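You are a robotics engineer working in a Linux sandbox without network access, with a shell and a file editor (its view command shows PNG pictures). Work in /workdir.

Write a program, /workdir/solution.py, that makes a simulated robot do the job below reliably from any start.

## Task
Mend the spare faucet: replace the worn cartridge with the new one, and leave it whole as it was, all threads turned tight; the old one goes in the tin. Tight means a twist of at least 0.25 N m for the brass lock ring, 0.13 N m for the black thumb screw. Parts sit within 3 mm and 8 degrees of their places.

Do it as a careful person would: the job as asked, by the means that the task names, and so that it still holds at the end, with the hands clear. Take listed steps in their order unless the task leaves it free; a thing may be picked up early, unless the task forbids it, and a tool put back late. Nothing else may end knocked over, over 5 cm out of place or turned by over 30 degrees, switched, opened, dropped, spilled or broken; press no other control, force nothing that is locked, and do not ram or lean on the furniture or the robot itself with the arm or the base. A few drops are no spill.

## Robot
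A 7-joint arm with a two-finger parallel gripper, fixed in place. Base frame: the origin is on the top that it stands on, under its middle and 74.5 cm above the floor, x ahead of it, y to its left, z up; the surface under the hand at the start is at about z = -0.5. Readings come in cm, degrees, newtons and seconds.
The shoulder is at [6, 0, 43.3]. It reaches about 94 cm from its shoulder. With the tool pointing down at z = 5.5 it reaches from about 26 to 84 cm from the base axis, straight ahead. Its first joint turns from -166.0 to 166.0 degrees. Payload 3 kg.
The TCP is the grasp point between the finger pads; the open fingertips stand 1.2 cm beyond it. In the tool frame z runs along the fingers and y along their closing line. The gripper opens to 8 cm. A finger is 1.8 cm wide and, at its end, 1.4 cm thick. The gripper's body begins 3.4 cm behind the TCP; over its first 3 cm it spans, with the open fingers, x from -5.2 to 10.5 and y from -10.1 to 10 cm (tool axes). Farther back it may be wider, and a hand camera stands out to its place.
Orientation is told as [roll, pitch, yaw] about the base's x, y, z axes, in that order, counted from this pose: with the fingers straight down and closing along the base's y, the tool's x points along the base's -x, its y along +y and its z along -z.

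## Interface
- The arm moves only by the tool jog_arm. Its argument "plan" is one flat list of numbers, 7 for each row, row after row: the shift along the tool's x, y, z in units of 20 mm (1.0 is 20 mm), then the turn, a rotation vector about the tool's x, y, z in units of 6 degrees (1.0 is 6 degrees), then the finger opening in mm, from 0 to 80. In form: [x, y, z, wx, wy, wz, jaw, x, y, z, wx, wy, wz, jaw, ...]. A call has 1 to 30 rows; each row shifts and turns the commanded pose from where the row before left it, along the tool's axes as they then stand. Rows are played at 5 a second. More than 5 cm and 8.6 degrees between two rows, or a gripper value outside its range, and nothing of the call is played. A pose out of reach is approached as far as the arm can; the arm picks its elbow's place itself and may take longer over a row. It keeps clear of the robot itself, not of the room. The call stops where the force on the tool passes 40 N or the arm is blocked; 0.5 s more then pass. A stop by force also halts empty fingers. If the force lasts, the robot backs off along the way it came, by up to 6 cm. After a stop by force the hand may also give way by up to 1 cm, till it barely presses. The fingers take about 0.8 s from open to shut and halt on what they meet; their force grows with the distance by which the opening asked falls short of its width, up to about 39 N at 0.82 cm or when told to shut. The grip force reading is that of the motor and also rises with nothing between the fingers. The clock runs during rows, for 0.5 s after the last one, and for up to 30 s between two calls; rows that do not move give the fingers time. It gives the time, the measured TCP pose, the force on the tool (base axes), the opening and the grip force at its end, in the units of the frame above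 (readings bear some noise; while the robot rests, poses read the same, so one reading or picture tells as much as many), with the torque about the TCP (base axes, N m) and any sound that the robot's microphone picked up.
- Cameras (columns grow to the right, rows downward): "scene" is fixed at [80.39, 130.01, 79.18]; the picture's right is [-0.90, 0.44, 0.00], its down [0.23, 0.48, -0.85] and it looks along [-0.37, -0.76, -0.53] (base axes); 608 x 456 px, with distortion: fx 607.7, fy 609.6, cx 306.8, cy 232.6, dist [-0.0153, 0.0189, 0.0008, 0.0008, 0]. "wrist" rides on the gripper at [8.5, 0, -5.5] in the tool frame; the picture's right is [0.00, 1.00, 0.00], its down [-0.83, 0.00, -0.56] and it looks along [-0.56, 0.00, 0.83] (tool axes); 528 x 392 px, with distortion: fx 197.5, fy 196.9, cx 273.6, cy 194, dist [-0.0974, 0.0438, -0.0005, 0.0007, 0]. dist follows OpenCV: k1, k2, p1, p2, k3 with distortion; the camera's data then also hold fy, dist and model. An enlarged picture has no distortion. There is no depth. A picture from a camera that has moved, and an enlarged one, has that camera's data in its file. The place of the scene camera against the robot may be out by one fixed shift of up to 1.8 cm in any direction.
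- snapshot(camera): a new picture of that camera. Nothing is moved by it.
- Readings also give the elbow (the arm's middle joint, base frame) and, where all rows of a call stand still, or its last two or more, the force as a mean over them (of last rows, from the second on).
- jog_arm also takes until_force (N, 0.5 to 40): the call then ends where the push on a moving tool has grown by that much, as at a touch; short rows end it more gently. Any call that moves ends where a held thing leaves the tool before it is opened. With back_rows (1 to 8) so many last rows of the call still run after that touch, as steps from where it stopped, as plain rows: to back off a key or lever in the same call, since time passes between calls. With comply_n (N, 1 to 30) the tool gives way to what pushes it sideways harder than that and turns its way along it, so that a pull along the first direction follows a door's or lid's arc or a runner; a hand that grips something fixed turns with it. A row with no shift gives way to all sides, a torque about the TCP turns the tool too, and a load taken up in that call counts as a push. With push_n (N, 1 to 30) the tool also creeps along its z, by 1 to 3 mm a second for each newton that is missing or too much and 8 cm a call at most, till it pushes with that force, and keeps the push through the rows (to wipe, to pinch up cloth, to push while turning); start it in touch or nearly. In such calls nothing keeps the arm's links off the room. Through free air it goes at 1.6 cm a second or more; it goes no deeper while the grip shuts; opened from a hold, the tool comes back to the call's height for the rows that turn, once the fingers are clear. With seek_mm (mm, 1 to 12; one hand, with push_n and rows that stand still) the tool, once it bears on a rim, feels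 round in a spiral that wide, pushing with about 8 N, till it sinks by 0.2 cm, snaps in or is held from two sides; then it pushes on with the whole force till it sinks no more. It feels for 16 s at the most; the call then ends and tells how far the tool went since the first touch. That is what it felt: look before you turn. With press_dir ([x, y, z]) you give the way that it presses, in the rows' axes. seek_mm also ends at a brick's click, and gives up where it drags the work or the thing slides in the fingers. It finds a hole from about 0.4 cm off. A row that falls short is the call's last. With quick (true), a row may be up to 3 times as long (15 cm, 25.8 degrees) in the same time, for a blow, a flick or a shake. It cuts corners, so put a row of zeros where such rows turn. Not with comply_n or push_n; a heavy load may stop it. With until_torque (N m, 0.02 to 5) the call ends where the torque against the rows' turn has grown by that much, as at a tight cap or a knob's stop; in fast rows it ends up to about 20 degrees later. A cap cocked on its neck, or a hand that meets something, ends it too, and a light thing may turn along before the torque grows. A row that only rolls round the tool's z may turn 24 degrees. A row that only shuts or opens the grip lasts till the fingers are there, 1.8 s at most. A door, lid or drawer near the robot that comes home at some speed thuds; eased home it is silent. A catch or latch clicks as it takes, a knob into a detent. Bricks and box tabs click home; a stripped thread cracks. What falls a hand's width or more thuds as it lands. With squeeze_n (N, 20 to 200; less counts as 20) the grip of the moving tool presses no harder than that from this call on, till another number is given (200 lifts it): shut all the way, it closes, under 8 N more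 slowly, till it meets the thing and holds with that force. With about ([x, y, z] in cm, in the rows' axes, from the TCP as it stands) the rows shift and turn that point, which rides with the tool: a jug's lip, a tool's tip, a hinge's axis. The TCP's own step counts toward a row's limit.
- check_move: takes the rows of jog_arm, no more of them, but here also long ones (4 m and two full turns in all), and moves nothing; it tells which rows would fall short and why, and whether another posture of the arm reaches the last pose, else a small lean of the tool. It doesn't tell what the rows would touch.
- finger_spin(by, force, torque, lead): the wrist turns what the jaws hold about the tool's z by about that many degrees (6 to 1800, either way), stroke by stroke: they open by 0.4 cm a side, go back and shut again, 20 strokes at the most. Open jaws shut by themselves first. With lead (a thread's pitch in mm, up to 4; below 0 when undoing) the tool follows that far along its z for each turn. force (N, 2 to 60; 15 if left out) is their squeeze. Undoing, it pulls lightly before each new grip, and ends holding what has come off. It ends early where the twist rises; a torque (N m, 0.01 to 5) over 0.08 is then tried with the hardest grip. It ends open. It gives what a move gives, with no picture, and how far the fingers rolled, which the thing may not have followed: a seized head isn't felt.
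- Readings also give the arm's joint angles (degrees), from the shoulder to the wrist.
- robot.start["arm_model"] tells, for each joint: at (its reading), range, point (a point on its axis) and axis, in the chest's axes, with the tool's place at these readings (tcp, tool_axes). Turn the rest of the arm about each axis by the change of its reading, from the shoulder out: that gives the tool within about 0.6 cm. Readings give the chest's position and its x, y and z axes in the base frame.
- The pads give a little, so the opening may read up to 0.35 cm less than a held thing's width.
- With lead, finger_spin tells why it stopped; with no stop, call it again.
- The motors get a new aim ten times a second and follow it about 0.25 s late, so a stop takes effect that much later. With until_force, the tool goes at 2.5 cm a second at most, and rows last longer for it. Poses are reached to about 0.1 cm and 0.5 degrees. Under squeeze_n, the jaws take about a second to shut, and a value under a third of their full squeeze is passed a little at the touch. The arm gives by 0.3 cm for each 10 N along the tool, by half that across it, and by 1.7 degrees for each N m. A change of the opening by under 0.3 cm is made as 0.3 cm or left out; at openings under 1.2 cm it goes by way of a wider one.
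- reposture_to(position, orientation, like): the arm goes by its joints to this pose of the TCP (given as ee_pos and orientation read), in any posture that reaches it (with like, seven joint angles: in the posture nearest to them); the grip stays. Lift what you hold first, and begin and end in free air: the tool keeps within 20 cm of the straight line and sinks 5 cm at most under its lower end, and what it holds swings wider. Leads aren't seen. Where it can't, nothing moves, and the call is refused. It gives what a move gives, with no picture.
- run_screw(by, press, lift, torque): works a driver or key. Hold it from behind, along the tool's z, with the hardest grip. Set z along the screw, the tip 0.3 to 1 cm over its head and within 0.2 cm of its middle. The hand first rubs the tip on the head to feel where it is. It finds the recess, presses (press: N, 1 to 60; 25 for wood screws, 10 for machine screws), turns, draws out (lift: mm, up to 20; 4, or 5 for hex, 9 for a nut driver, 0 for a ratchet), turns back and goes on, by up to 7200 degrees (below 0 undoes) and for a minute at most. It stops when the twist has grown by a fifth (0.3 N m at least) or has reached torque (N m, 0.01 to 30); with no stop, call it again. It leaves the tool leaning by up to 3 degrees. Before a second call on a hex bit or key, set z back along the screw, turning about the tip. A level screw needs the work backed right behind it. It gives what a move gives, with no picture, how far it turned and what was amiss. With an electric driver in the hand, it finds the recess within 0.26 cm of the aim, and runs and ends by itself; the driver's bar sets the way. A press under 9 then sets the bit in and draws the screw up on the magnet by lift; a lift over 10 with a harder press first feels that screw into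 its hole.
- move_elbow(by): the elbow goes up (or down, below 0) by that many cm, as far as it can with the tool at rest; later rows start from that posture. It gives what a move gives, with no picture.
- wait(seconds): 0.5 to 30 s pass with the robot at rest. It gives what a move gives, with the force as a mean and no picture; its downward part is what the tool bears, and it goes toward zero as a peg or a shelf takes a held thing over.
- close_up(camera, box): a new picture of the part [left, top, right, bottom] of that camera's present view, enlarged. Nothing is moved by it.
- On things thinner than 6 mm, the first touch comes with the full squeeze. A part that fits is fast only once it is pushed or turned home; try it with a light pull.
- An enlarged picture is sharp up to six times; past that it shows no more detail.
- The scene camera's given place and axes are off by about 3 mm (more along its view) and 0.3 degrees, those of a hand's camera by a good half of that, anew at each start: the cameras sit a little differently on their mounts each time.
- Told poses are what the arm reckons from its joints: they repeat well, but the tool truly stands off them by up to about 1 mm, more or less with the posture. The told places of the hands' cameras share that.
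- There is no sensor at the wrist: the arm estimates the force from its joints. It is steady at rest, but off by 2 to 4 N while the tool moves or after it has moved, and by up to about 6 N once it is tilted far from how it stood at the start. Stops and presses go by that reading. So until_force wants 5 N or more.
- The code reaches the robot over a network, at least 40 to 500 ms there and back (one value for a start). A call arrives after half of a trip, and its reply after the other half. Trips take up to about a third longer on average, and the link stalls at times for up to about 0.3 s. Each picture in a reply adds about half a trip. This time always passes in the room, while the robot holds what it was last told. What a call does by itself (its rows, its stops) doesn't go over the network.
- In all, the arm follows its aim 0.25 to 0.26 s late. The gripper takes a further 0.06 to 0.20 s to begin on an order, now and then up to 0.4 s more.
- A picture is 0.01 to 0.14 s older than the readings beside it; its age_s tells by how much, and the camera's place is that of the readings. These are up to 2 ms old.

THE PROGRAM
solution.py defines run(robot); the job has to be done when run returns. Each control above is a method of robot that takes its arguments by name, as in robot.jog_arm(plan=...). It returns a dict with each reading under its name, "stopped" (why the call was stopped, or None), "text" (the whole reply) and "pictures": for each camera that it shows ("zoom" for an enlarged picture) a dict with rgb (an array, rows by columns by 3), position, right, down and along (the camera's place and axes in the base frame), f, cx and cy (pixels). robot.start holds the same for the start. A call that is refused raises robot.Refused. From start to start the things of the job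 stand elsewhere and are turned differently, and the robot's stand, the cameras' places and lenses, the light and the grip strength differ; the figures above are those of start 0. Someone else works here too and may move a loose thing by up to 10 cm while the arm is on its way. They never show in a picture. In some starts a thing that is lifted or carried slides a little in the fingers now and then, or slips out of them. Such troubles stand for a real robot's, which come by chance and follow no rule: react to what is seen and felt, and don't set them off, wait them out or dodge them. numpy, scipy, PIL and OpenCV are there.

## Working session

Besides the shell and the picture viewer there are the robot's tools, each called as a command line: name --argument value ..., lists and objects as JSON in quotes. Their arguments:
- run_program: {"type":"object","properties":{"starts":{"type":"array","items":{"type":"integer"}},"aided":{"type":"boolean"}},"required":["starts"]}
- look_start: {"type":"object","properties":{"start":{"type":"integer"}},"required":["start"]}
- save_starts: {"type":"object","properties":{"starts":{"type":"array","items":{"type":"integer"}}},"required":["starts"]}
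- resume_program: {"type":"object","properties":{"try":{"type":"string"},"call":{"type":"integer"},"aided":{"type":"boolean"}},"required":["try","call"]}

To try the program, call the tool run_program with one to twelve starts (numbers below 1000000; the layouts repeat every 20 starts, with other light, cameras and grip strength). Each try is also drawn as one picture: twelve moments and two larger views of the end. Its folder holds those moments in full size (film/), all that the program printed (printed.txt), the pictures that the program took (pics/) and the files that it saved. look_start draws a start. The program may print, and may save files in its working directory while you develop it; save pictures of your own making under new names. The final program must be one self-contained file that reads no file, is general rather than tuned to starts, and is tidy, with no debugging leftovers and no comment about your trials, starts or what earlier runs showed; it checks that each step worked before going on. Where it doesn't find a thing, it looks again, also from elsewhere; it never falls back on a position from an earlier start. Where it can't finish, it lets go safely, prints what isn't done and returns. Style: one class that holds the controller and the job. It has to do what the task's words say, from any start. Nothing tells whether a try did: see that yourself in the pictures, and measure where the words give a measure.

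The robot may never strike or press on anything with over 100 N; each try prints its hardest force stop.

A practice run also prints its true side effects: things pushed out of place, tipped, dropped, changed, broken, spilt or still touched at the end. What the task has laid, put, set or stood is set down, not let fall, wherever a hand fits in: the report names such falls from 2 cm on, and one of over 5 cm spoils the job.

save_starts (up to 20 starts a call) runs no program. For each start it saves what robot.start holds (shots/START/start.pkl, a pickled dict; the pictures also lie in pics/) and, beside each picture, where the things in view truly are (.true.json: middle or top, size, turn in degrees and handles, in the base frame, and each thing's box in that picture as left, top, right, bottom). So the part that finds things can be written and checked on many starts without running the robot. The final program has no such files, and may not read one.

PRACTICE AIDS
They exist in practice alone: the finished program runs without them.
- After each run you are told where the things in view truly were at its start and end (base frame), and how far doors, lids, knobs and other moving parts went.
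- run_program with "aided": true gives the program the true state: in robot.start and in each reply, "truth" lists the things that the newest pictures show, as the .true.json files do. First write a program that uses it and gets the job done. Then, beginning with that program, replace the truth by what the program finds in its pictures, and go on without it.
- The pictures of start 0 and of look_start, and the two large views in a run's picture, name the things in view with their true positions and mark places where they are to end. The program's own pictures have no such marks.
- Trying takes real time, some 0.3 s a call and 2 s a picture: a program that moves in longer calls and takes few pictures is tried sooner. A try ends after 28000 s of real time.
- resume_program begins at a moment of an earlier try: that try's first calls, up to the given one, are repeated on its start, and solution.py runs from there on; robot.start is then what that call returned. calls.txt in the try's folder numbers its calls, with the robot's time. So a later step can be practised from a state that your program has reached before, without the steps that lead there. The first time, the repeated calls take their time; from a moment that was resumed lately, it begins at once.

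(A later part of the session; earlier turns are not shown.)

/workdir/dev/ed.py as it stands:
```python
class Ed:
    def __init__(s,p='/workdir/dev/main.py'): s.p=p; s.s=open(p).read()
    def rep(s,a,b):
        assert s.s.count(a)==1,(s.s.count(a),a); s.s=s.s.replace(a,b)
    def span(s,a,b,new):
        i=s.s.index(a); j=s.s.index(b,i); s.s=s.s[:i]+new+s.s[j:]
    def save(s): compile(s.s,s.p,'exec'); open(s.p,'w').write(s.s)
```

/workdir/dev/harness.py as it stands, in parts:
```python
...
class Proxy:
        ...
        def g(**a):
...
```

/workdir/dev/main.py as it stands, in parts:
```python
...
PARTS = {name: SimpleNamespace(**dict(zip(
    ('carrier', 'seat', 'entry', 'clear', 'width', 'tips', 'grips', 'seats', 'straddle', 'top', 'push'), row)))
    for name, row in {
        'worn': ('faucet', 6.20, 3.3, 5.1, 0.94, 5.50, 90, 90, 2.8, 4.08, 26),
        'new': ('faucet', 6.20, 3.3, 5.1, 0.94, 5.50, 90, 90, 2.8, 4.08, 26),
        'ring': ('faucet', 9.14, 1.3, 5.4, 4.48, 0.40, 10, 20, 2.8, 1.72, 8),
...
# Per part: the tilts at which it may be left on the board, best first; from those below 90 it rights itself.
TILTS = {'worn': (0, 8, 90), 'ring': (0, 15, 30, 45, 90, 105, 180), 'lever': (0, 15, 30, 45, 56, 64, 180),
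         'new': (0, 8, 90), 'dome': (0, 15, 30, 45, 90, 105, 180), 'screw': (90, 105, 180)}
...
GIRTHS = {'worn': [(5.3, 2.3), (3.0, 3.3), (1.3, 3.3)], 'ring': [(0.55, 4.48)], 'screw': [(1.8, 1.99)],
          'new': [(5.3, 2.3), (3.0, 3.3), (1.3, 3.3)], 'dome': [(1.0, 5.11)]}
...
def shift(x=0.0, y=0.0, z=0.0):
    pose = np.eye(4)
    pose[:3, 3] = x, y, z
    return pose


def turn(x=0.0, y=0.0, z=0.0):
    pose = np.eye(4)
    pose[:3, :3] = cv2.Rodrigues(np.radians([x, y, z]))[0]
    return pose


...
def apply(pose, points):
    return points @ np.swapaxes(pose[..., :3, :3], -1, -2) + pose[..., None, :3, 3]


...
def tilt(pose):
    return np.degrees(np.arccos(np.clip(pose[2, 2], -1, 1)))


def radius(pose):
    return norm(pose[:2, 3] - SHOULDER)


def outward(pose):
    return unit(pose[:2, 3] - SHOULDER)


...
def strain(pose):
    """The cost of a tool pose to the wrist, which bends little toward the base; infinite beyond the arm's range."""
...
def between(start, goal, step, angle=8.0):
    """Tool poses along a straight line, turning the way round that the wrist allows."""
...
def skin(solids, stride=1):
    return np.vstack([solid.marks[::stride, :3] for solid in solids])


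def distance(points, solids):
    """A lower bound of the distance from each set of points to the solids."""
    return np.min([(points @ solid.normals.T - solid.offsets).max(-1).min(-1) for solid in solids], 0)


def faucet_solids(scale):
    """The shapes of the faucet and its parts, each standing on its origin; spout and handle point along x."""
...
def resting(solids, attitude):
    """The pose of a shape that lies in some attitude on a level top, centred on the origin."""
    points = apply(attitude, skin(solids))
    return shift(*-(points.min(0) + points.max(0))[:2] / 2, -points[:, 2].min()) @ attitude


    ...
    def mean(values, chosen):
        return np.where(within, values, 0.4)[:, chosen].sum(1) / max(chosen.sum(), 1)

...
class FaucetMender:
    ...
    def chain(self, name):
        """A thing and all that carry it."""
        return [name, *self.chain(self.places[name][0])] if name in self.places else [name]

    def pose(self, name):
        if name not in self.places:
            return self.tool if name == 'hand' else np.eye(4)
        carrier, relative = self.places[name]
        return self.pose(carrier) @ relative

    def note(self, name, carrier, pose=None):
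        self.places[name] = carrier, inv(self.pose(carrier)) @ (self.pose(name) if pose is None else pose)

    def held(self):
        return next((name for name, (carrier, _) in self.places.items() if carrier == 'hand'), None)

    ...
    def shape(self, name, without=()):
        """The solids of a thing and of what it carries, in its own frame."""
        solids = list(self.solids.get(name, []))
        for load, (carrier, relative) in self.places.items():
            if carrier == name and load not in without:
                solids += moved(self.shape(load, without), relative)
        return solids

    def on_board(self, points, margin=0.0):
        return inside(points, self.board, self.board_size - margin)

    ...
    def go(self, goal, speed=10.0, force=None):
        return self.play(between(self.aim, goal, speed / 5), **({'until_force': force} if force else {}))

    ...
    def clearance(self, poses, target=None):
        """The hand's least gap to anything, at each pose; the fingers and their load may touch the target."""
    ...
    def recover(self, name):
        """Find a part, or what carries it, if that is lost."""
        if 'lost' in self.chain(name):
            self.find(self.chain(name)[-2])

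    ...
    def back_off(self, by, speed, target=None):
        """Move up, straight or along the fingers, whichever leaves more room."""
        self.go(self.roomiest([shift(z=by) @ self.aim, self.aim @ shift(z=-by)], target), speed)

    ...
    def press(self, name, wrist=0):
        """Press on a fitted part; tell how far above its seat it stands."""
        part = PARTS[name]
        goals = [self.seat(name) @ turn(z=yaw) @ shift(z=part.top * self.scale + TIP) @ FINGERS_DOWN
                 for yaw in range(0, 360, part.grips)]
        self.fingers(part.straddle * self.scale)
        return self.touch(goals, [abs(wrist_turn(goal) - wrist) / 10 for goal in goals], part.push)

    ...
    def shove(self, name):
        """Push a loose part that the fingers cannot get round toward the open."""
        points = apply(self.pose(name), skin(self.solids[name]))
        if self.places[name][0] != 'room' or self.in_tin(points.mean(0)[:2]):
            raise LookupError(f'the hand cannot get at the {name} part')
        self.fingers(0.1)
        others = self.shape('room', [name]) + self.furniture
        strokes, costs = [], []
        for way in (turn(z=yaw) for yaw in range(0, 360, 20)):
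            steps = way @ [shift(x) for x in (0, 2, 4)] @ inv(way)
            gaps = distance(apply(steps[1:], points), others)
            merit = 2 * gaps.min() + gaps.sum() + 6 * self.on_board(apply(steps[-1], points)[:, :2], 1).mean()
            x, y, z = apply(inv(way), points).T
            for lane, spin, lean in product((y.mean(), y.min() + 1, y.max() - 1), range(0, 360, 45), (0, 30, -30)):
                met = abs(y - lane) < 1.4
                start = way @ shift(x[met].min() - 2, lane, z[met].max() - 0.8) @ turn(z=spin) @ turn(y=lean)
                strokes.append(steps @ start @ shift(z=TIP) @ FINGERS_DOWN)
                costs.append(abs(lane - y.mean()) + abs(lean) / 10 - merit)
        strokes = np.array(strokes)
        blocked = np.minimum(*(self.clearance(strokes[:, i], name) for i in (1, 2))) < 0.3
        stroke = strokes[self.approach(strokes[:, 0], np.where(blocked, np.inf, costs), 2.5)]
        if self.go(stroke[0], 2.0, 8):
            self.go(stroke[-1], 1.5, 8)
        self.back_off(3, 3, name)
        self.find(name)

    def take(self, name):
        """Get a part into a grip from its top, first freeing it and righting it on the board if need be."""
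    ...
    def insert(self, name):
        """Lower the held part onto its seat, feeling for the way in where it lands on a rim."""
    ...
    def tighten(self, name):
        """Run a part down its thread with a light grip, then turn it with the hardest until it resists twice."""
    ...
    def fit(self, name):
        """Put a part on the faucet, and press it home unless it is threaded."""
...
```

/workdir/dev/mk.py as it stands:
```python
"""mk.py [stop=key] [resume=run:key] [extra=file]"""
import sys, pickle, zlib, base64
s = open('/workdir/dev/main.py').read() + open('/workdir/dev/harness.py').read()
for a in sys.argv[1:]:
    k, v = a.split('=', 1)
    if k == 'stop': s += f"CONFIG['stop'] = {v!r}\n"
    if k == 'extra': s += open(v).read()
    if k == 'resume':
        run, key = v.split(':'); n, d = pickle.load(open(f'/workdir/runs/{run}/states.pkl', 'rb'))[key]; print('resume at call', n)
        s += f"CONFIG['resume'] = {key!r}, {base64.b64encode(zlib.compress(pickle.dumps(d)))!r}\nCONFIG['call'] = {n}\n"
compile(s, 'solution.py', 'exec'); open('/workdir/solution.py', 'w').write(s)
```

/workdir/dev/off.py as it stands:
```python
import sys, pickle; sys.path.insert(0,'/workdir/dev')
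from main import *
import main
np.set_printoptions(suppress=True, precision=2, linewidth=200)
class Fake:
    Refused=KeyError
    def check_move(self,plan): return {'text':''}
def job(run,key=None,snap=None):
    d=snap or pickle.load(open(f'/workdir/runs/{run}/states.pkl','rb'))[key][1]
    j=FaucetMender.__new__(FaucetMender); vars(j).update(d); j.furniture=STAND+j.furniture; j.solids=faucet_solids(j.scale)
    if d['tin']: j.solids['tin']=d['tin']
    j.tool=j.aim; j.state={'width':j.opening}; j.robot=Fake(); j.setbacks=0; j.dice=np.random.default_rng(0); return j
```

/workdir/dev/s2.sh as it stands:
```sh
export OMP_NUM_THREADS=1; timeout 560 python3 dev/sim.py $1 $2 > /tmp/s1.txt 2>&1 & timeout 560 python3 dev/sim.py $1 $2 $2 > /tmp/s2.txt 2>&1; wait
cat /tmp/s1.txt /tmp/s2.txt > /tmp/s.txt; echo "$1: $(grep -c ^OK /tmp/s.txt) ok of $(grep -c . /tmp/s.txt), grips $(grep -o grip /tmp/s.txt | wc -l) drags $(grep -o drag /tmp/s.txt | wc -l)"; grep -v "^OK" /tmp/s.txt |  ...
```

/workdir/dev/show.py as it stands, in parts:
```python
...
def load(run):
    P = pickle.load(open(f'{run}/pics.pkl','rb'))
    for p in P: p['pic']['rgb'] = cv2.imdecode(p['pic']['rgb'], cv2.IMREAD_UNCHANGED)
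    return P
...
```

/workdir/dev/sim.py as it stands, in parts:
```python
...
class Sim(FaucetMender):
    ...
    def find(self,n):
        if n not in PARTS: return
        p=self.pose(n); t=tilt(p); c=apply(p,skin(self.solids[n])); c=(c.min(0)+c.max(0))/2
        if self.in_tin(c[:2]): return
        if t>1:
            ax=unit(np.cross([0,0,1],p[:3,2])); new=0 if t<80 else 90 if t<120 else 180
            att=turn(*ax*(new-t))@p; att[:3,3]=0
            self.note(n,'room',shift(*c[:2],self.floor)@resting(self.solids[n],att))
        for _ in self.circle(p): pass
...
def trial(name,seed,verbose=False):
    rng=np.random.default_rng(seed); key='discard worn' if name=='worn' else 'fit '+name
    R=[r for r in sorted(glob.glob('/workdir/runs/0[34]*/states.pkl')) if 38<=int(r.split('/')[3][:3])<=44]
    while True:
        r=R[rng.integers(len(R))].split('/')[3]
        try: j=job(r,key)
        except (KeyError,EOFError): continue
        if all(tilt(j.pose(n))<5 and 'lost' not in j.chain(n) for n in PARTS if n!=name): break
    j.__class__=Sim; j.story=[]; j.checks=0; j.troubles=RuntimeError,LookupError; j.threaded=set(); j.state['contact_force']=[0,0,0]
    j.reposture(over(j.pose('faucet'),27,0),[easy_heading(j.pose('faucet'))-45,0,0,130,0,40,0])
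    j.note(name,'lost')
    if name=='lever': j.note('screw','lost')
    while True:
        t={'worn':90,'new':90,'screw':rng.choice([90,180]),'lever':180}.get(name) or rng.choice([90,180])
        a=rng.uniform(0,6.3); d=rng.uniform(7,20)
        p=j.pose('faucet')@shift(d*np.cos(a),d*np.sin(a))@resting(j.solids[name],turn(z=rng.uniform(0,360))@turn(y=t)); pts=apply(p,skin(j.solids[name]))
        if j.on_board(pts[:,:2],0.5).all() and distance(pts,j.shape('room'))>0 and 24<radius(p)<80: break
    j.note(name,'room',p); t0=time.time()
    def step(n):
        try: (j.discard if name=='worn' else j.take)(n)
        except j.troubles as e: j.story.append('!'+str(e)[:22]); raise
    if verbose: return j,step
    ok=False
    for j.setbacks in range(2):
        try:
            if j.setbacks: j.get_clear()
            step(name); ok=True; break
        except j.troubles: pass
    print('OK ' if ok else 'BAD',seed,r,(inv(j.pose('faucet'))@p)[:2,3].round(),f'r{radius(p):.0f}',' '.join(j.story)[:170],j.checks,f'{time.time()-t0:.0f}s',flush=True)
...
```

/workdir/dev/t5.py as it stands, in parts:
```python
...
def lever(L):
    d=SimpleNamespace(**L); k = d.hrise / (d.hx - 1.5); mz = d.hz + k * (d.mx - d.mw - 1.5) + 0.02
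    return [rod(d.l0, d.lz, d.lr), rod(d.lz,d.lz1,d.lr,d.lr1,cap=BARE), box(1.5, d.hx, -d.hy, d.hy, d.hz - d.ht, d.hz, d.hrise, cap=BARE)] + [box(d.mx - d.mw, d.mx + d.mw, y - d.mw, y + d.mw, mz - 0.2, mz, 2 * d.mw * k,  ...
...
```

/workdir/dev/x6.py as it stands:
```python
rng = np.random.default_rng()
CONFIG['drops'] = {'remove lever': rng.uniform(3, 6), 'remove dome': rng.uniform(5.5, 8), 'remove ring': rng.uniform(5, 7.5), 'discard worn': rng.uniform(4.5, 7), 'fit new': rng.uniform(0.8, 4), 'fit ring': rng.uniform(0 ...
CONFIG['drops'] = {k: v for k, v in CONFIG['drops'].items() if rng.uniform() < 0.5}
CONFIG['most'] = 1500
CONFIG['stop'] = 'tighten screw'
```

```bash
cd /workdir && cut -c1-220 runs/050_start74/log.txt | head -70
```

```text
671 1146s ==== fit screw elbow [5. 5. 5.]
676 1158s approach 234 wrist -16 lean 38 gap [1.66] at [-1.15 19.12] r 34 0.1s
677 1158s see #0 screw room 0.471 err [ 0.06 -0.    0.13] tilt 90.2/90  0.6s
680 1163s grip screw 1.996 42.6 [-0.12  0.    0.06] [1.1, 1.3, 3.1] -41.0 F-145 L-1/4 N-1
682 1164s see #1 screw hand 0.478 err [-0.   -0.05  0.21] tilt 90.9/90 chg [ 0.12 -0.01 -0.1 ] [0.1 0.7 0. ] 0.5s
682 1164s   lifted screw 234 [1.8, 0.5, -0.7]
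686 1174s elbow 18.7 5.5 [-0.02  0.07  0.13] 1.2
687 1177s approach 18 wrist 99 lean 53 gap [1.63] at [-5.75 -0.56] r 54 0.2s
688 1177s see #2 faucet room 0.558 err [ 0.16 -0.03 -0.04] tilt 0.0/0 yaw 0.6  2.1s
689 1177s see #3 screw hand 0.47 err [ 0.21 -0.06 -0.03] tilt 0.3/1 chg [0.05 0.02 0.01] [-0.2  0.   0.1] 0.5s
690 1180s   steer True h 2.416 off [0.05 0.03] [1.4, -2.0, -0.3] tilt 1
691 1180s see #4 screw hand 0.493 err [ 0.31 -0.09  0.02] tilt 0.2/1 chg [ 0.02 -0.   -0.04] [-0.  -0.3  0. ] 0.5s
692 1182s   steer True h 1.8 off [ 0.05 -0.02] [2.0, -0.8, -1.3] tilt 1
693 1183s   steer True h 1.584 off [-0.02 -0.04] [2.1, -1.3, -0.9] tilt 1
694 1186s   steer False h 0.534 off [0.04 0.01] [2.4, -2.0, -1.0] tilt 0
694 1186s release screw lever dz 0.534 [2.4, -2.0, -1.0] tilt 0 F-145 L-1/4 N-1
696 1187s heard thud
696 1187s !! MOVED screw [55.8 19.4 14.3] [74.  16.6  1. ] 135 tool [56.64 19.15 15.69]
697 1188s !! MOVED screw [74.  16.6  1. ] [72.9 15.8  0.6] 180 tool [56.55 19.11 15.63]
697 1189s ==== tighten screw elbow [-2. 10.  1.]
702 1194s see #5 faucet room 0.578 err [ 0.04  0.07 -0.04] tilt 0.0/0 yaw 0.0  2.7s
706 1203s   stroke screw 0.0 33.3 [-0.01 -0.01  0.06] [2.5, -0.2, 0.9] 12.0 F-145 L-1/4 N-1
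706 1203s !! SETBACK the fingers missed a part ['tighten', 'grip_thread', 'grip', 'grip'] [17.1, 26.6, 3.7, 129.3, -4.1, 24.4, -167.1]
713 1210s see #6 faucet room 0.576 err [ 0.04  0.06 -0.04] tilt 0.0/0 yaw -0.0  2.6s
717 1219s   stroke screw 0.0 33.2 [0.01 0.02 0.05] [-0.7, 1.4, 2.0] 12.0 F-145 L-1/4 N-1
717 1219s !! SETBACK the fingers missed a part ['tighten', 'grip_thread', 'grip', 'grip'] [16.9, 26.6, 3.8, 129.2, -4.2, 24.5, -167.1]
724 1225s see #7 faucet room 0.564 err [ 0.06  0.09 -0.04] tilt 0.0/0 yaw -0.1  2.7s
728 1234s   stroke screw 0.0 0.1 [-0.02  0.01  0.03] [1.3, -1.5, -0.7] 12.0 F-145 L-1/4 N-1
728 1234s !! SETBACK the fingers missed a part ['tighten', 'grip_thread', 'grip', 'grip'] [16.9, 26.5, 3.8, 129.2, -4.2, 24.6, -167.0]
735 1241s see #8 faucet room 0.56 err [ 0.04  0.09 -0.04] tilt 0.0/0 yaw -0.1  2.6s
739 1250s   stroke screw 0.0 33.4 [0.   0.   0.04] [0.7, -0.4, 0.2] 12.0 F-145 L-1/4 N-1
739 1250s !! SETBACK the fingers missed a part ['tighten', 'grip_thread', 'grip', 'grip'] [16.5, 26.5, 4.2, 129.3, -4.7, 24.3, -166.6]
746 1256s see #9 faucet room 0.571 err [ 0.04  0.08 -0.04] tilt 0.0/0 yaw -0.0  2.5s
750 1265s   stroke screw 0.0 0.0 [-0.    0.02 -0.01] [1.0, 0.9, 1.1] 12.0 F-145 L-1/4 N-1
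750 1265s !! SETBACK the fingers missed a part ['tighten', 'grip_thread', 'grip', 'grip'] [16.3, 26.5, 4.4, 129.3, -4.8, 24.4, -166.7]
757 1272s see #10 faucet room 0.567 err [ 0.02  0.1  -0.04] tilt 0.0/0 yaw -0.1  2.6s
761 1281s   stroke screw 0.0 0.1 [-0.01  0.01  0.01] [1.1, 1.6, 1.8] 12.0 F-145 L-1/4 N-1
761 1281s !! SETBACK the fingers missed a part ['tighten', 'grip_thread', 'grip', 'grip'] [16.0, 26.5, 4.7, 129.3, -5.3, 24.4, -166.3]
761 1281s ==== get_clear elbow [1. 8. 6.]
```

View /workdir/runs/050_start74/film.png

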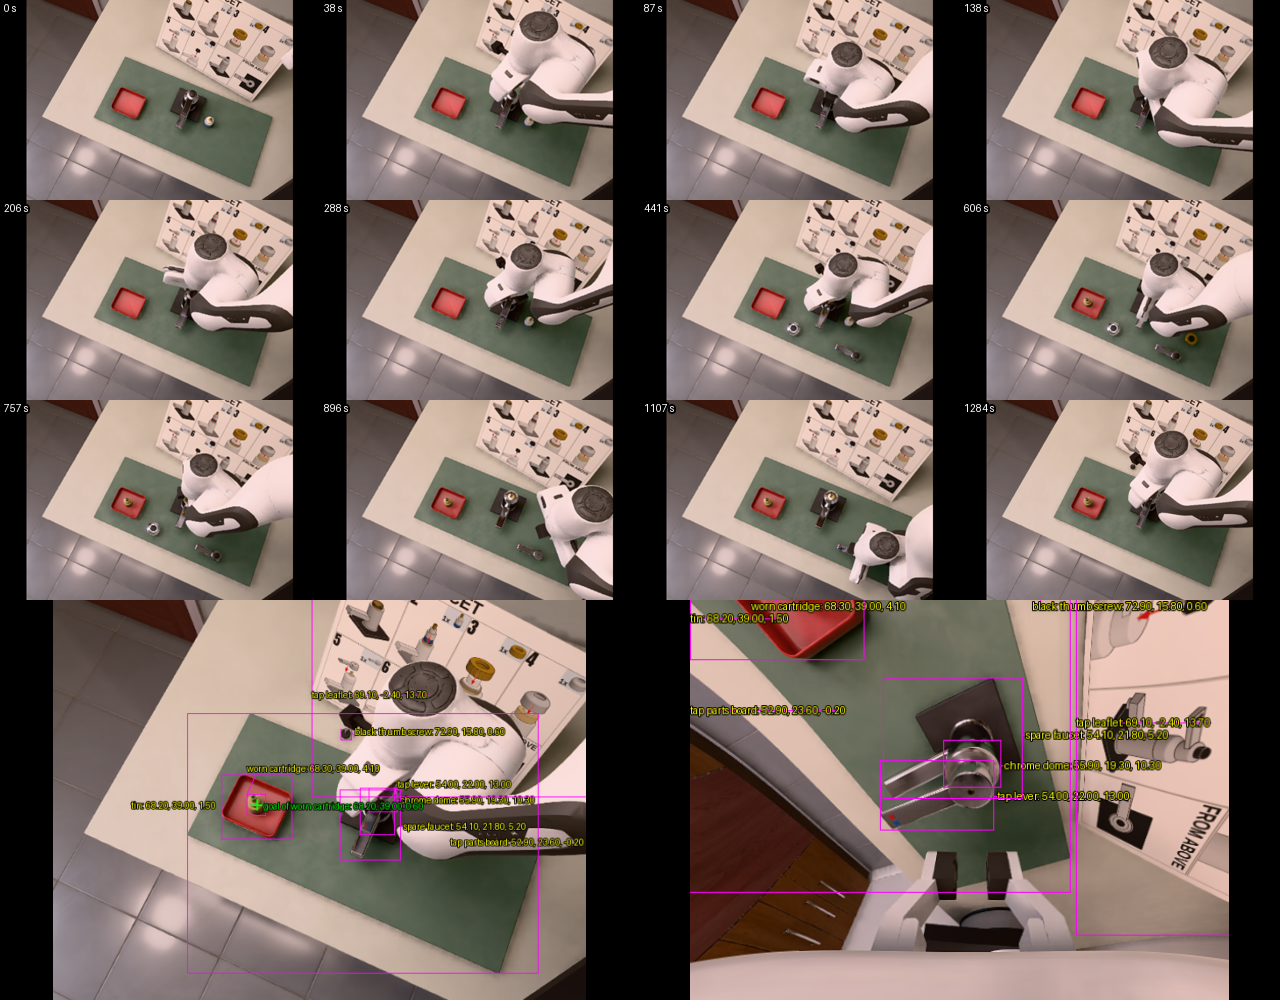

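```bash
cd /workdir && awk '$1>=640 && $1<=672' runs/048_start74/log.txt | cut -c1-200; grep -h "release screw lever" runs/0[345]*/log.txt | cut -c1-120; grep -h "PRESS lever" runs/04[0-9]*/log.txt | awk '{print $6}' | sort | uniq -c
```

```text
643 1107s approach 39 wrist -44 lean 0 gap [1.5] at [ 8.4  17.05] r 35 0.1s
644 1107s see #98 lever room 0.631 err [ 0.01 -0.07 -0.03] tilt 0.0/0 yaw -0.9  0.8s
647 1113s grip lever 3.623 42.9 [0.03 0.01 0.02] [0.4, 0.9, 1.8] 127.0 F-145 L-88/0 N-1
649 1114s see #99 lever hand 0.478 err [ 0.02 -0.06 -0.04] tilt 0.5/0 yaw -1.0 chg [-0.01 -0.   -0.  ] [-0.2  0.3  0.1] 0.6s
649 1114s   lifted lever 39 [1.3, -1.0, -4.7]
652 1120s elbow 25.1 14.8 [ 0.03 -0.01 -0.04] 1.2
654 1122s see #100 faucet room 0.678 err [ 0.07 -0.02 -0.03] tilt 0.0/0 yaw 0.3  1.6s
655 1122s see #101 lever hand 0.495 err [ 0.06 -0.12 -0.14] tilt 2.5/1 yaw 0.7 chg [ 0.02 -0.02 -0.09] [ 0.   2.6 -1.2] 0.7s
656 1125s   steer True h 2.5 off [-0.05  0.06] [0.7, 0.1, -2.4] tilt 3
657 1125s see #102 lever hand 0.504 err [ 0.07 -0.06  0.02] tilt 2.5/3 yaw 0.2 chg [ 0.04 -0.01  0.08] [ 0.1 -2.5  0.2] 0.6s
658 1127s   steer True h 1.978 off [0.05 0.01] [0.4, -0.2, -1.4] tilt 1
659 1128s   steer True h 1.717 off [ 0.   -0.11] [0.4, 2.0, 0.2] tilt 1
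660 1132s   steer False h -0.032 off [ 0.04 -0.03] [2.9, -0.4, 2.1] tilt 0
660 1132s release lever faucet dz -0.032 [2.9, -0.4, 2.1] tilt 0 F-145 L0/0 N-1
670 1144s PRESS lever 0.004 4 F-145 L-1/4 N-1
670 1144s ==== fit screw elbow [ 1. 17.  5.]
3278 4685s release screw lever dz 0.571 [-2.7, -2.3, 0.8] tilt 1 F-149 L0/4 N0
1161 1955s release screw lever dz 0.411 [1.2, -2.0, 2.0] tilt 1 F-167 L0/1 N0
694 1186s release screw lever dz 0.534 [2.4, -2.0, -1.0] tilt 0 F-145 L-1/4 N-1
     23 0
     10 1
     13 2
     29 3
     20 4
```

```bash
cd /workdir && awk '$1>=676 && $1<=697' runs/048_start74/log.txt | cut -c1-200; sed -n '688,698p' runs/048_start74/calls.txt | cut -c1-200; echo; tail -n +1 runs/050_start74/calls.txt | sed -n '690,700p' | cut -c1-250; ls runs/050_start74
```

```text
676 1157s see #103 screw room 0.468 err [ 0.05 -0.    0.13] tilt 90.2/90  0.4s
679 1162s grip screw 1.965 42.5 [-0.11  0.07  0.03] [2.8, -0.1, 1.4] -41.0 F-145 L-1/4 N-1
681 1163s see #104 screw hand 0.448 err [ 0.02 -0.06  0.21] tilt 90.6/90 chg [ 0.12 -0.01 -0.11] [0.  0.5 0. ] 0.4s
681 1163s   lifted screw 234 [1.4, -0.5, -2.3]
685 1172s elbow 18.3 5.2 [0.03 0.08 0.08] 1.2
686 1175s approach 18 wrist 100 lean 53 gap [1.78] at [-5.75 -0.58] r 54 0.1s
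687 1175s see #105 faucet room 0.56 err [ 0.16 -0.   -0.03] tilt 0.0/0 yaw 0.5  1.9s
688 1175s MISS #106 screw hand 0.0 err [ 0.24 -0.03 -0.01] tilt 0.3/1 chg [0.04 0.01 0.02] [-0.1 -0.1  0.1] 0.4s
689 1175s MISS #107 screw hand 0.0 err [ 0.16 -0.01  0.01] tilt 0.7/1 chg [-0.05  0.01  0.08] [-0.1  0.7  0.1] 0.4s
689 1175s !! SETBACK the screw part sits askew in the fingers ['fit', 'insert'] [8.1, 48.8, 5.5, 85.9, 17.9, 93.8, -158.5]
693 1179s heard thud
693 1179s STOP stopped in row 24: the held thing left the tool; the commanded pose is  0.11 -21.8
694 1188s heard thud, thud
694 1188s !! MOVED screw [37.3 47.4 -1.8] [ 35.4  99.2 -73.2] 114 tool [37.41 24.17 19.82]
695 1189s !! MOVED screw [ 35.4  99.2 -73.2] [ 35.3 100.7 -73.8] 56 tool [37.43 24.16 19.81]
688 1177.4 s close_up
689 1178.0 s close_up
690 1179.3 s jog_arm
691 1179.4 s close_up
692 1183.2 s check_move
693 1188.4 s jog_arm
694 1189.4 s jog_arm
695 1190.7 s jog_arm
696 1190.8 s check_move
697 1196.3 s jog_arm
698 1197.7 s reposture_to

690 1180.5 s jog_arm
691 1180.7 s close_up
692 1182.2 s jog_arm
693 1183.3 s jog_arm
694 1185.9 s jog_arm
695 1186.7 s jog_arm
696 1187.8 s jog_arm
697 1189.0 s jog_arm
698 1189.9 s jog_arm
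699 1190.1 s check_move
700 1192.7 s jog_arm
calls.txt
film
film.png
joints.pkl
log.txt
pics
pics.pkl
printed.txt
solution.py
states.pkl
```

```bash
cd /workdir && for n in screw ring; do grep -h "PRESS $n" runs/0[345]*/log.txt | awk '{printf "%.1f\n", $5}' | sort -n | uniq -c | tr '\n' ';'; echo; done
python3 - <<'E'
import sys; sys.path.insert(0,'dev')
from ed import Ed
e=Ed()
e.rep("""        self.recover(name)
        if name == 'screw' and 'faucet' in self.chain(name):
            if self.press(name) > -0.5:
                return
            self.find(name)
        self.take(name)
""","""        self.recover(name)
        self.take(name)
""")
e.rep("""    def get_clear(self):
""","""    def fasten(self, name):
        \"\"\"Fit a threaded part, unless it is felt to rest on its thread already, and tighten it.\"\"\"
        self.recover(name)
        if 'faucet' in self.chain(name) and not -0.3 < self.press(name) < 0.9:
            self.note(name, 'lost')
        if 'faucet' not in self.chain(name):
            self.fit(name)
        self.tighten(name)

    def get_clear(self):
""")
e.rep("""                 ('fit the lock ring', self.fit, 'ring'),
                 ('tighten the lock ring', self.tighten, 'ring'),
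""","""                 ('fit and tighten the lock ring', self.fasten, 'ring'),
""")
e.rep("""                 ('fit the thumb screw', self.fit, 'screw'),
                 ('tighten the thumb screw', self.tighten, 'screw')]
""","""                 ('fit and tighten the thumb screw', self.fasten, 'screw')]
""")
e.save()
E
cat > /tmp/t.py <<'E'
import sys; sys.path.insert(0,'/workdir/dev')
from sim import *
for name,seed in [('lever',6),('lever',8),('lever',28),('new',13),('screw',22)]:
    j,step=trial(name,seed,True)
    sh=j.shove
    def pos():
        p=inv(j.pose('faucet'))@j.pose(name); c=apply(p,skin(j.solids[name])).mean(0); return f'{c[:2].round(1)}'
    out=[pos(), f'base at {(inv(j.pose("faucet"))@shift(6))[:2,3].round()}']
    def shove(n): sh(n); out.append(pos())
    j.shove=shove
    try: step(name)
    except Exception as e: pass
    print(name,seed,*out,{n:(inv(j.pose('faucet'))@j.pose(n))[:2,3].round() for n in j.places if j.places[n][0]=='room'})
E
OMP_NUM_THREADS=1 timeout 500 python3 /tmp/t.py
```

```text
     11 -0.0;      6 0.0;      3 0.2;     19 0.3;
     17 -0.0;     14 0.0;
lever 6 [10.2  1.5] base at [11. 54.] [11.7 -1.3] [14.7 -0.2] [16.3 -3. ] [17.9 -0.3] [18.4 -3.4] [17.9 -0.3] [18.4 -3.4] {'worn': array([  9., -21.]), 'lever': array([19., -5.]), 'faucet': array([-0.,  0.]), 'tin': array([  9., -21.])}
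lever 8 [11.3 -2.4] base at [ 2. 46.] [14.5 -2.1] [14.3 -5.3] [13.3 -2.2] [12.1 -5.1] [15.3 -4.8] [15.4 -1.6] [14.2 -4.5] {'worn': array([  9., -20.]), 'lever': array([15., -6.]), 'faucet': array([0., 0.]), 'tin': array([  9., -20.])}
lever 28 [13.4 -5.7] base at [ 2. 46.] [12.5 -2.7] [15.4 -1.2] [14.1 -4.2] [14.3 -1. ] [14.1 -4.2] [14.3 -1. ] [14.1 -4.2] {'worn': array([  9., -20.]), 'lever': array([14., -6.]), 'faucet': array([-0.,  0.]), 'tin': array([ 10., -20.])}
new 13 [11.3  6.6] base at [ 1. 52.] [10.6  3.5] [9.1 6.3] [10.6  3.5] [9.1 6.3] [10.6  3.5] [9.1 6.3] [10.6  3.5] {'worn': array([  9., -21.]), 'new': array([9., 6.]), 'ring': array([15.,  9.]), 'dome': array([15., -7.]), 'lever': array([10., 15.]), 'faucet': array([0., 0.]), 'tin': array([  9., -20.])}
screw 22 [12.6  4.3] base at [ 1. 46.] [10.   6.1] [6.8 6.8] [10.   6.1] [6.8 6.8] [10.   6.1] [6.8 6.8] [10.   6.1] {'worn': array([  9., -20.]), 'screw': array([11.,  5.]), 'faucet': array([0., 0.]), 'tin': array([ 10., -20.])}
```

```bash
cd /workdir && python3 - <<'E'
import sys; sys.path.insert(0,'dev')
from ed import Ed
e=Ed()
e.rep("""        others = self.shape('room', [name]) + self.furniture
""","""        others, length = self.shape('room', [name]) + self.furniture, self.dice.uniform(3, 9)
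""")
e.rep("""            steps = way @ [shift(x) for x in (0, 2, 4)] @ inv(way)
            gaps = distance(apply(steps[1:], points), others)
            merit = 2 * gaps.min() + gaps.sum() + 6 * self.on_board(apply(steps[-1], points)[:, :2], 1).mean()
""","""            steps = way @ [shift(x) for x in np.linspace(0, length, 4)] @ inv(way)
            track = apply(steps[1:], points)
            merit = (6 * min(*distance(track, others), 1) + 2 * distance(track[-1] + [0, 0, 5], others)
                     + 20 * self.on_board(track[-1, :, :2], 1).mean())
""")
e.rep("""        blocked = np.minimum(*(self.clearance(strokes[:, i], name) for i in (1, 2))) < 0.3
""","""        blocked = np.min([self.clearance(strokes[:, i], name) for i in (1, 2, 3)], 0) < 0.3
""")
e.save()
E
bash dev/s2.sh lever 15
```

```text
lever: 11 ok of 30, grips 153 drags 50
BAD 1 041_start55 [11. 18.] r36 grip1.9@35 set180@35 grip1.9@45 set180@45 grip1.9@45 set180@45 grip1.9@45 set180@45 grip1.9@45 set180@45 grip1.9@45 set180@45 grip1.9@45 s
BAD 2 042_start17 [  5. -12.] r68 drag grip2.0@15 set180@15 grip2.0@5 set180@5 grip2.0@40 set180@40 grip2.0@45 set180@45 grip2.0@45 set180@45 grip2.0@45 set180@45 !the le
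BAD 4 042_start6 [ 13. -12.] r62 drag drag drag grip1.9@25 set180@25 grip1.9@0 set180@0 grip1.9@40 set180@40 grip1.9@45 set180@45 !the lever part cannot  grip1.9@45 set18
BAD 5 042_start3 [  4. -10.] r60 drag drag grip2.0@45 set180@45 grip2.0@45 set180@45 grip2.0@45 set180@45 grip2.0@45 set180@45 grip2.0@45 set180@45 !the lever part cannot
BAD 6 041_start55 [11.  0.] r54 drag grip1.9@10 set180@10 grip1.9@40 set180@40 grip1.9@45 set180@45 grip1.9@45 set180@45 grip1.9@45 set180@45 grip1.9@45 set180@45 !the le
BAD 7 042_start3 [10. -7.] r58 grip2.0@45 set180@45 grip2.0@45 set180@45 grip2.0@45 set180@45 grip2.0@45 set180@45 grip2.0@45 set180@45 grip2.0@45 set180@45 grip2.0@45 se
BAD 8 042_start5 [12. -4.] r51 drag grip2.1@15 set180@15 grip2.1@15 set180@15 grip2.1@15 set180@15 grip2.1@15 set180@15 grip2.1@15 set180@15 grip2.1@15 set180@15 !the lev
BAD 9 042_start17 [ -2. -21.] r77 drag drag !out of reach [ 23.33   drag !out of reach [ 28.99   34 15s
BAD 10 041_start55 [ 8. -7.] r61 drag drag drag drag grip1.9@20 set180@20 grip1.9@40 set180@40 grip1.9@45 set180@45 !the lever part cannot  grip1.9@45 set180@45 grip1.9@4
BAD 11 041_start54 [11. -5.] r57 drag drag drag drag drag drag grip2.0@30 set180@30 !the lever part cannot  grip2.0@45 set180@45 grip2.0@45 set180@45 grip2.0@45 set180@45
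BAD 13 042_start17 [  2. -11.] r67 drag drag !out of reach [ 31.55   grip2.0@20 set180@20 grip2.0@45 set180@45 grip2.0@45 set180@45 grip2.0@45 set180@45 grip2.0@45 set180
BAD 16 041_start55 [ 16. -14.] r68 drag drag drag drag drag drag drag !the lever part cannot  drag drag drag drag drag drag drag !the lever part cannot  56 66s
BAD 17 042_start6 [ 5. 14.] r36 drag grip1.9@45 set180@45 grip1.9@45 set180@45 grip1.9@45 set180@45 grip1.9@45 set180@45 grip1.9@45 set180@45 grip1.9@45 set180@45 !the le
BAD 18 042_start5 [11.  7.] r40 grip2.1@0 set180@0 grip2.1@15 set180@15 grip2.1@15 set180@15 grip2.1@15 set180@15 grip2.1@15 set180@15 grip2.1@15 set180@15 grip2.1@15 set
BAD 19 042_start17 [ -6. -17.] r74 grip2.0@25 set180@25 grip2.0@45 set180@45 grip2.0@45 set180@45 grip2.0@45 set180@45 grip2.0@45 set180@45 grip2.0@45 set180@45 grip2.0@4
BAD 20 041_start55 [ -6. -15.] r71 grip1.9@5 set180@5 grip1.9@45 set180@45 grip1.9@45 set180@45 grip1.9@45 set180@45 grip1.9@45 set180@45 grip1.9@45 set180@45 grip1.9@45 
BAD 25 041_start54 [8. 2.] r50 grip2.0@45 !there is no place for  set180@45 drag !the hand cannot get at 1 74s
BAD 26 041_start54 [16.  4.] r49 grip2.0@10 set180@10 grip2.0@35 set180@35 grip2.0@45 set180@45 grip2.0@45 set180@45 grip2.0@45 set180@45 grip2.0@45 set180@45 grip2.0@45 
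BAD 29 042_start17 [-1. 15.] r42 grip2.0@0 set180@0 grip2.0@40 set180@40 grip2.0@45 set180@45 grip2.0@45 set180@45 grip2.0@45 set180@45 grip2.0@45 set180@45 grip2.0@45 se
```

```bash
cd /workdir && grep -h -A3 "release lever room" runs/0[345]*/log.txt | grep -E -A3 "release lever room.* tilt ([4-9][0-9]|1[0-2][0-9]) " | grep -E "release|MOVED lever" | cut -c1-130; grep -c "MOVED lever.* 17[0-9] " runs/0[345]*/log.txt | grep -v ":0"
```

```text
1177 2164s release lever room dz 0.167 [0.3, 0.2, 2.4] tilt 59 F-103 L-133/59 N1
1179 2165s !! MOVED lever [-2.3 28.6  5.2] [ 1.  30.8  1.4] 0 tool [ 0.15 30.21  9.53]
1180 2168s !! SETBACK stopped in row 3: the arm was blocked (upper arm on something outside); the commanded pose is now the measur
926 1569s release lever room dz 0.046 [-0.6, -3.3, 1.7] tilt 70 F-167 L-89/70 N0
928 1570s !! MOVED lever [37.5 20.8  5.3] [30.1 19.4  1.1] 176 tool [39.11 21.21  9.18]
1050 1772s release lever room dz 0.042 [-0.1, -2.4, 0.8] tilt 55 F-167 L-90/55 N0
1052 1773s !! MOVED lever [39.5 21.3  5. ] [42.8 22.   1.4] 0 tool [42.31 21.96  8.44]
runs/041_start50/log.txt:1
runs/048_start78/log.txt:1
runs/049_start78/log.txt:3
```

```bash
cd /workdir && python3 - <<'E'
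import sys; sys.path.insert(0,'dev')
from ed import Ed
e=Ed(); e.rep("(0, 15, 30, 45, 56, 64, 180)","(0, 15, 30, 45, 58, 65, 180)"); e.save()
e=Ed('/workdir/dev/sim.py')
e.rep("att=turn(*ax*(new-t))@p; att[:3,3]=0","att=turn(*ax*(new-t))@p@turn(y=4*(n=='lever' and new==180)); att[:3,3]=0")
e.rep("'lever':180}","'lever':184}")
e.save()
E
cat > /tmp/t.py <<'E'
import sys; sys.path.insert(0,'/workdir/dev')
from sim import *
for a in (176,180,184): print(a, np.ptp(apply(turn(y=a),skin(faucet_solids(1)['lever']))[:,2]), apply(resting(faucet_solids(1)['lever'],turn(y=a)),np.array([[1,0,1.2]])))
for name,seed in [('lever',7),('lever',1),('lever',18)]:
    j,step=trial(name,seed,True)
    ap=j.approach
    def approach(goals,costs,lift,target=None):
        s=np.array([strain(g) for g in goals]); ok=np.isfinite(s); c=j.clearance([g for g,o in zip(goals,ok) if o][:500],target); n=j.checks
        try: r=ap(goals,costs,lift,target); g=goals[r]; res=f'at {(inv(j.pose("faucet"))@g)[:2,3].round()} r{radius(g):.0f} lean {180-tilt(g):.0f} dir {np.degrees(np.arctan2(*(g[:2,2]@np.array([[-outward(g)[1],outward(g)[0]],outward(g)]).T))):.0f}'; return r
        except LookupError: res='none'; raise
        finally:
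            if ok.any(): print('  ',j.held(),len(goals),f'lean0 {180-tilt(goals[0]):.0f}','finite',ok.sum(),'clear',(c>0.3).sum(),'checks',j.checks-n,res)
    j.approach=approach
    try: step(name)
    except Exception as e: pass
    print(name,seed,j.story)
E
OMP_NUM_THREADS=1 timeout 500 python3 /tmp/t.py
```

```text
176 3.2281159161022672 [[2.19 0.   1.9 ]]
180 2.530000000000001 [[2.25 0.   1.39]]
184 2.1989031527510883 [[2.25 0.   1.01]]
   None 144 lean0 176 finite 32 clear 24 checks 1 at [17. -7.] r59 lean 46 dir -102
   lever 550 lean0 72 finite 112 clear 0 checks 0 none
   lever 550 lean0 65 finite 116 clear 33 checks 1 at [14. 15.] r38 lean 65 dir 159
   None 39 lean0 0 finite 22 clear 8 checks 1 at [14. 21.] r32 lean 0 dir 3
lever 7 ['grip2.0@46', 'set65@65', 'grip3.5@0']
   None 144 lean0 176 finite 18 clear 10 checks 1 at [14. 12.] r42 lean 31 dir -161
   lever 661 lean0 35 finite 288 clear 95 checks 1 at [14. 14.] r40 lean 35 dir -139
   None 144 lean0 176 finite 17 clear 12 checks 1 at [15. 14.] r40 lean 46 dir -139
   lever 661 lean0 72 finite 124 clear 0 checks 0 none
   lever 661 lean0 65 finite 128 clear 43 checks 1 at [ 8. 21.] r34 lean 65 dir 142
   None 39 lean0 0 finite 16 clear 10 checks 1 at [11. 25.] r29 lean 0 dir 166
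lever 1 ['grip1.9@31', 'set180@35', 'grip1.9@46', 'set65@65', 'grip3.5@0']
   None 144 lean0 176 finite 34 clear 17 checks 2 at [ 9. 15.] r32 lean 11 dir -1
   lever 366 lean0 15 finite 185 clear 30 checks 16 at [16. 11.] r38 lean 15 dir 157
   None 144 lean0 176 finite 34 clear 18 checks 1 at [16. 11.] r38 lean 31 dir 157
   lever 366 lean0 35 finite 155 clear 20 checks 1 at [15. 13.] r36 lean 35 dir -157
   None 144 lean0 176 finite 17 clear 12 checks 1 at [15. 12.] r36 lean 46 dir -157
   lever 366 lean0 72 finite 72 clear 0 checks 0 none
   lever 366 lean0 65 finite 74 clear 21 checks 1 at [14. 13.] r36 lean 65 dir 159
   None 39 lean0 0 finite 22 clear 12 checks 1 at [14. 19.] r30 lean 0 dir -23
lever 18 ['grip2.1@11', 'set180@15', 'grip2.1@31', 'set180@35', 'grip2.1@46', 'set65@65', 'grip3.7@0']
```

```bash
cd /workdir && python3 - <<'E'
import sys; sys.path.insert(0,'dev')
from ed import Ed
e=Ed(); e.rep("(0, 15, 30, 45, 58, 65, 180)","(0, 15, 30, 45, 58, 62, 66, 180)"); e.save()
E
bash dev/s2.sh lever 15; grep -o "set[0-9]*@" /tmp/s.txt | sort | uniq -c
```

```text
lever: 23 ok of 30, grips 87 drags 58
BAD 9 042_start17 [ -2. -21.] r77 drag drag !out of reach [ 23.52   drag !out of reach [  32.65  38 16s
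BAD 13 042_start17 [  2. -11.] r67 drag drag drag drag drag !no clear way within re drag drag !no clear way within re 20 33s
BAD 16 041_start55 [ 16. -14.] r68 drag drag drag drag drag drag drag !the lever part cannot  drag drag drag drag drag drag drag !the lever part cannot  56 69s
BAD 20 041_start55 [1. 8.] r47 drag drag drag !no clear way within re drag !no clear way within re 8 18s
BAD 24 041_start48 [ -1. -21.] r79 drag grip2.0@31 set180@35 grip2.0@46 !out of reach [ 88.1    16 13s
BAD 25 041_start54 [8. 2.] r50 grip2.0@46 !there is no place for  set176@46 drag !the hand cannot get at 1 139s
BAD 28 041_start45 [14. -7.] r55 drag drag grip2.1@11 set180@15 grip2.1@11 set180@15 grip2.1@11 set180@15 grip2.1@11 set180@15 grip2.1@11 set180@15 !the lever part cannot
      3 set0@
      1 set176@
     36 set180@
      3 set58@
     14 set62@
      6 set66@
```

```bash
cd /workdir && python3 - <<'E'
import sys; sys.path.insert(0,'dev')
from ed import Ed
e=Ed()
e.span('''    """Sets of the same for shifting''','''    ground, tips = apply(pose, skin(solids))''','''    """Sets of the same for shifting a part however it lies: across its axis, or the lever first by its handle."""
    holds = [(shift(z=height * scale), width, range(0, 360, 15)) for height, width in GIRTHS.get(name, ())]
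    if name == 'lever':
        roll, width = (90, 0.39) if abs(pose[2, 1]) > 0.7 else (0, 2.0)
        holds = [(shift(7 * scale, 0, 2.25 * scale) @ turn(x=roll), width, (0, 180)),
                 (shift(z=scale), PARTS[name].width, (0, 30, 150, 180, 210, 330))]
''')
e.rep("    for hold, width in holds:\n","    for hold, width, yaws in holds:\n")
e.save()
E
bash dev/s2.sh lever 15; grep -o "set[0-9]*@" /tmp/s.txt | sort | uniq -c
```

```text
lever: 24 ok of 30, grips 92 drags 13
BAD 3 042_start16 [ 8. -5.] r60 drag grip3.6@3 !there is no place for  set176@3 drag !the hand cannot get at 5 84s
BAD 6 041_start55 [11.  0.] r54 grip3.5@48 !there is no place for  set176@48 drag !the hand cannot get at 1 49s
BAD 10 041_start55 [ 8. -7.] r61 grip3.5@34 !there is no place for  set176@34 drag !the hand cannot get at 1 46s
BAD 20 041_start55 [1. 8.] r47 drag drag drag drag drag !no clear way within re drag !no clear way within re 16 29s
BAD 25 041_start54 [8. 2.] r50 grip2.0@46 !there is no place for  set176@46 drag !the hand cannot get at 1 139s
BAD 28 041_start45 [14. -7.] r55 grip3.7@6 !there is no place for  set176@6 drag !the hand cannot get at 1 80s
      4 set0@
      5 set176@
     35 set180@
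      5 set58@
     16 set62@
      3 set66@
```

```bash
cd /workdir && python3 - <<'E'
import sys; sys.path.insert(0,'dev')
from ed import Ed
e=Ed()
e.rep("""            self.back_off(1.8, 3)
        elif""","""            self.back_off(1.8, 3)
            self.draw_out()
        elif""")
e.rep("""    def release(self, carrier, pose):
""","""    def draw_out(self):
        \"\"\"Move sideways from under whatever overhangs the hand or its load.\"\"\"
        for length, yaw in [(0, 0), *product((3, 6, 9), range(0, 360, 30))]:
            out = shift(*length * turn(z=yaw)[:3, 0]) @ self.aim
            legs = (self.clearance(between(*leg, 1.0)) for leg in ((self.aim, out), (out, shift(z=10) @ out)))
            if all(gaps.min() > min(gaps[0] - 0.2, 1) for gaps in legs):
                return self.go(out, 2.5, 10)
        return False

    def release(self, carrier, pose):
""")
e.save()
E
bash dev/s2.sh lever 15; grep -o "set[0-9]*@" /tmp/s.txt | sort | uniq -c
```

```text
lever: 29 ok of 30, grips 104 drags 8
BAD 20 041_start55 [1. 8.] r47 drag drag drag drag drag !no clear way within re drag !no clear way within re 16 28s
      4 set0@
     42 set180@
      4 set58@
     19 set62@
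      6 set66@
```

```bash
cd /workdir && bash dev/s2.sh screw 15; 
```

```text
screw: 22 ok of 30, grips 76 drags 26
BAD 0 042_start19 [7. 2.] r57 drag !no clear way within re drag !no clear way within re 0 10s
BAD 3 042_start16 [ 0. -9.] r65 drag drag !no clear way within re drag !no clear way within re 4 14s
BAD 8 042_start5 [11.  1.] r46 drag !no clear way within re drag !no clear way within re 0 9s
BAD 10 041_start55 [ 8. -3.] r58 drag !no clear way within re drag !no clear way within re 0 10s
BAD 11 041_start54 [9. 2.] r51 drag !no clear way within re drag !no clear way within re 0 10s
BAD 19 042_start17 [ 8. -5.] r61 drag !no clear way within re drag !no clear way within re 0 9s
BAD 20 041_start55 [6. 4.] r51 drag !no clear way within re drag !no clear way within re 0 9s
BAD 25 041_start54 [11. -1.] r53 drag !no clear way within re drag !no clear way within re 0 9s
```

```bash
cd /workdir && bash dev/s2.sh new 15; 
```

```text
new: 30 ok of 30, grips 87 drags 13
```

```bash
cd /workdir && bash dev/s2.sh ring 15; 
```

```text
ring: 26 ok of 30, grips 65 drags 16
BAD 4 042_start6 [ 8. -1.] r51 drag !no clear way within re drag !no clear way within re 0 9s
BAD 11 044_start11 [9. 2.] r49 drag !no clear way within re drag !no clear way within re 0 9s
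BAD 27 042_start4 [10.  1.] r58 drag !no clear way within re drag !no clear way within re 0 9s
BAD 28 044_start18 [7. 2.] r51 drag !no clear way within re drag !no clear way within re 0 9s
```

```bash
cd /workdir && python3 - <<'E'
import sys; sys.path.insert(0,'dev')
from ed import Ed
e=Ed()
e.rep("""            for lane, spin, lean in product((y.mean(), y.min() + 1, y.max() - 1), range(0, 360, 45), (0, 30, -30)):
""","""            lanes = y.mean(), y.min() + 0.5, y.max() - 0.5
            for lane, spin, lean in product(lanes, range(0, 360, 45), (0, 25, -25, 45, -45)):
""")
e.save()
E
bash dev/s2.sh screw 15
```

```text
screw: 24 ok of 30, grips 75 drags 28
BAD 0 042_start19 [7. 2.] r57 drag !no clear way within re drag !no clear way within re 0 15s
BAD 3 042_start16 [ 0. -9.] r65 drag drag drag drag !no clear way within re drag !no clear way within re 12 35s
BAD 11 041_start54 [9. 2.] r51 drag !no clear way within re drag !no clear way within re 0 14s
BAD 19 042_start17 [ 8. -5.] r61 drag !no clear way within re drag !no clear way within re 20 15s
BAD 20 041_start55 [6. 4.] r51 drag drag !no clear way within re drag !no clear way within re 4 21s
BAD 25 041_start54 [11. -1.] r53 drag !no clear way within re drag !no clear way within re 0 13s
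```

```bash
cd /workdir && bash dev/s2.sh ring 15; 
```

```text
ring: 27 ok of 30, grips 68 drags 17
BAD 4 042_start6 [ 8. -1.] r51 drag !no clear way within re drag drag !no clear way within re 4 20s
BAD 11 044_start11 [9. 2.] r49 drag !no clear way within re drag !no clear way within re 0 14s
BAD 28 044_start18 [7. 2.] r51 drag !no clear way within re drag !no clear way within re 0 14s
```

```bash
cd /workdir && sed -i "s/'fit ring'/'fasten ring'/; s/CONFIG\['stop'\] = 'tighten screw'//" dev/x6.py && cp dev/main.py dev/main_051.py && python3 dev/mk.py && awk 'length>120' dev/main.py
```

```text
(no output)
```

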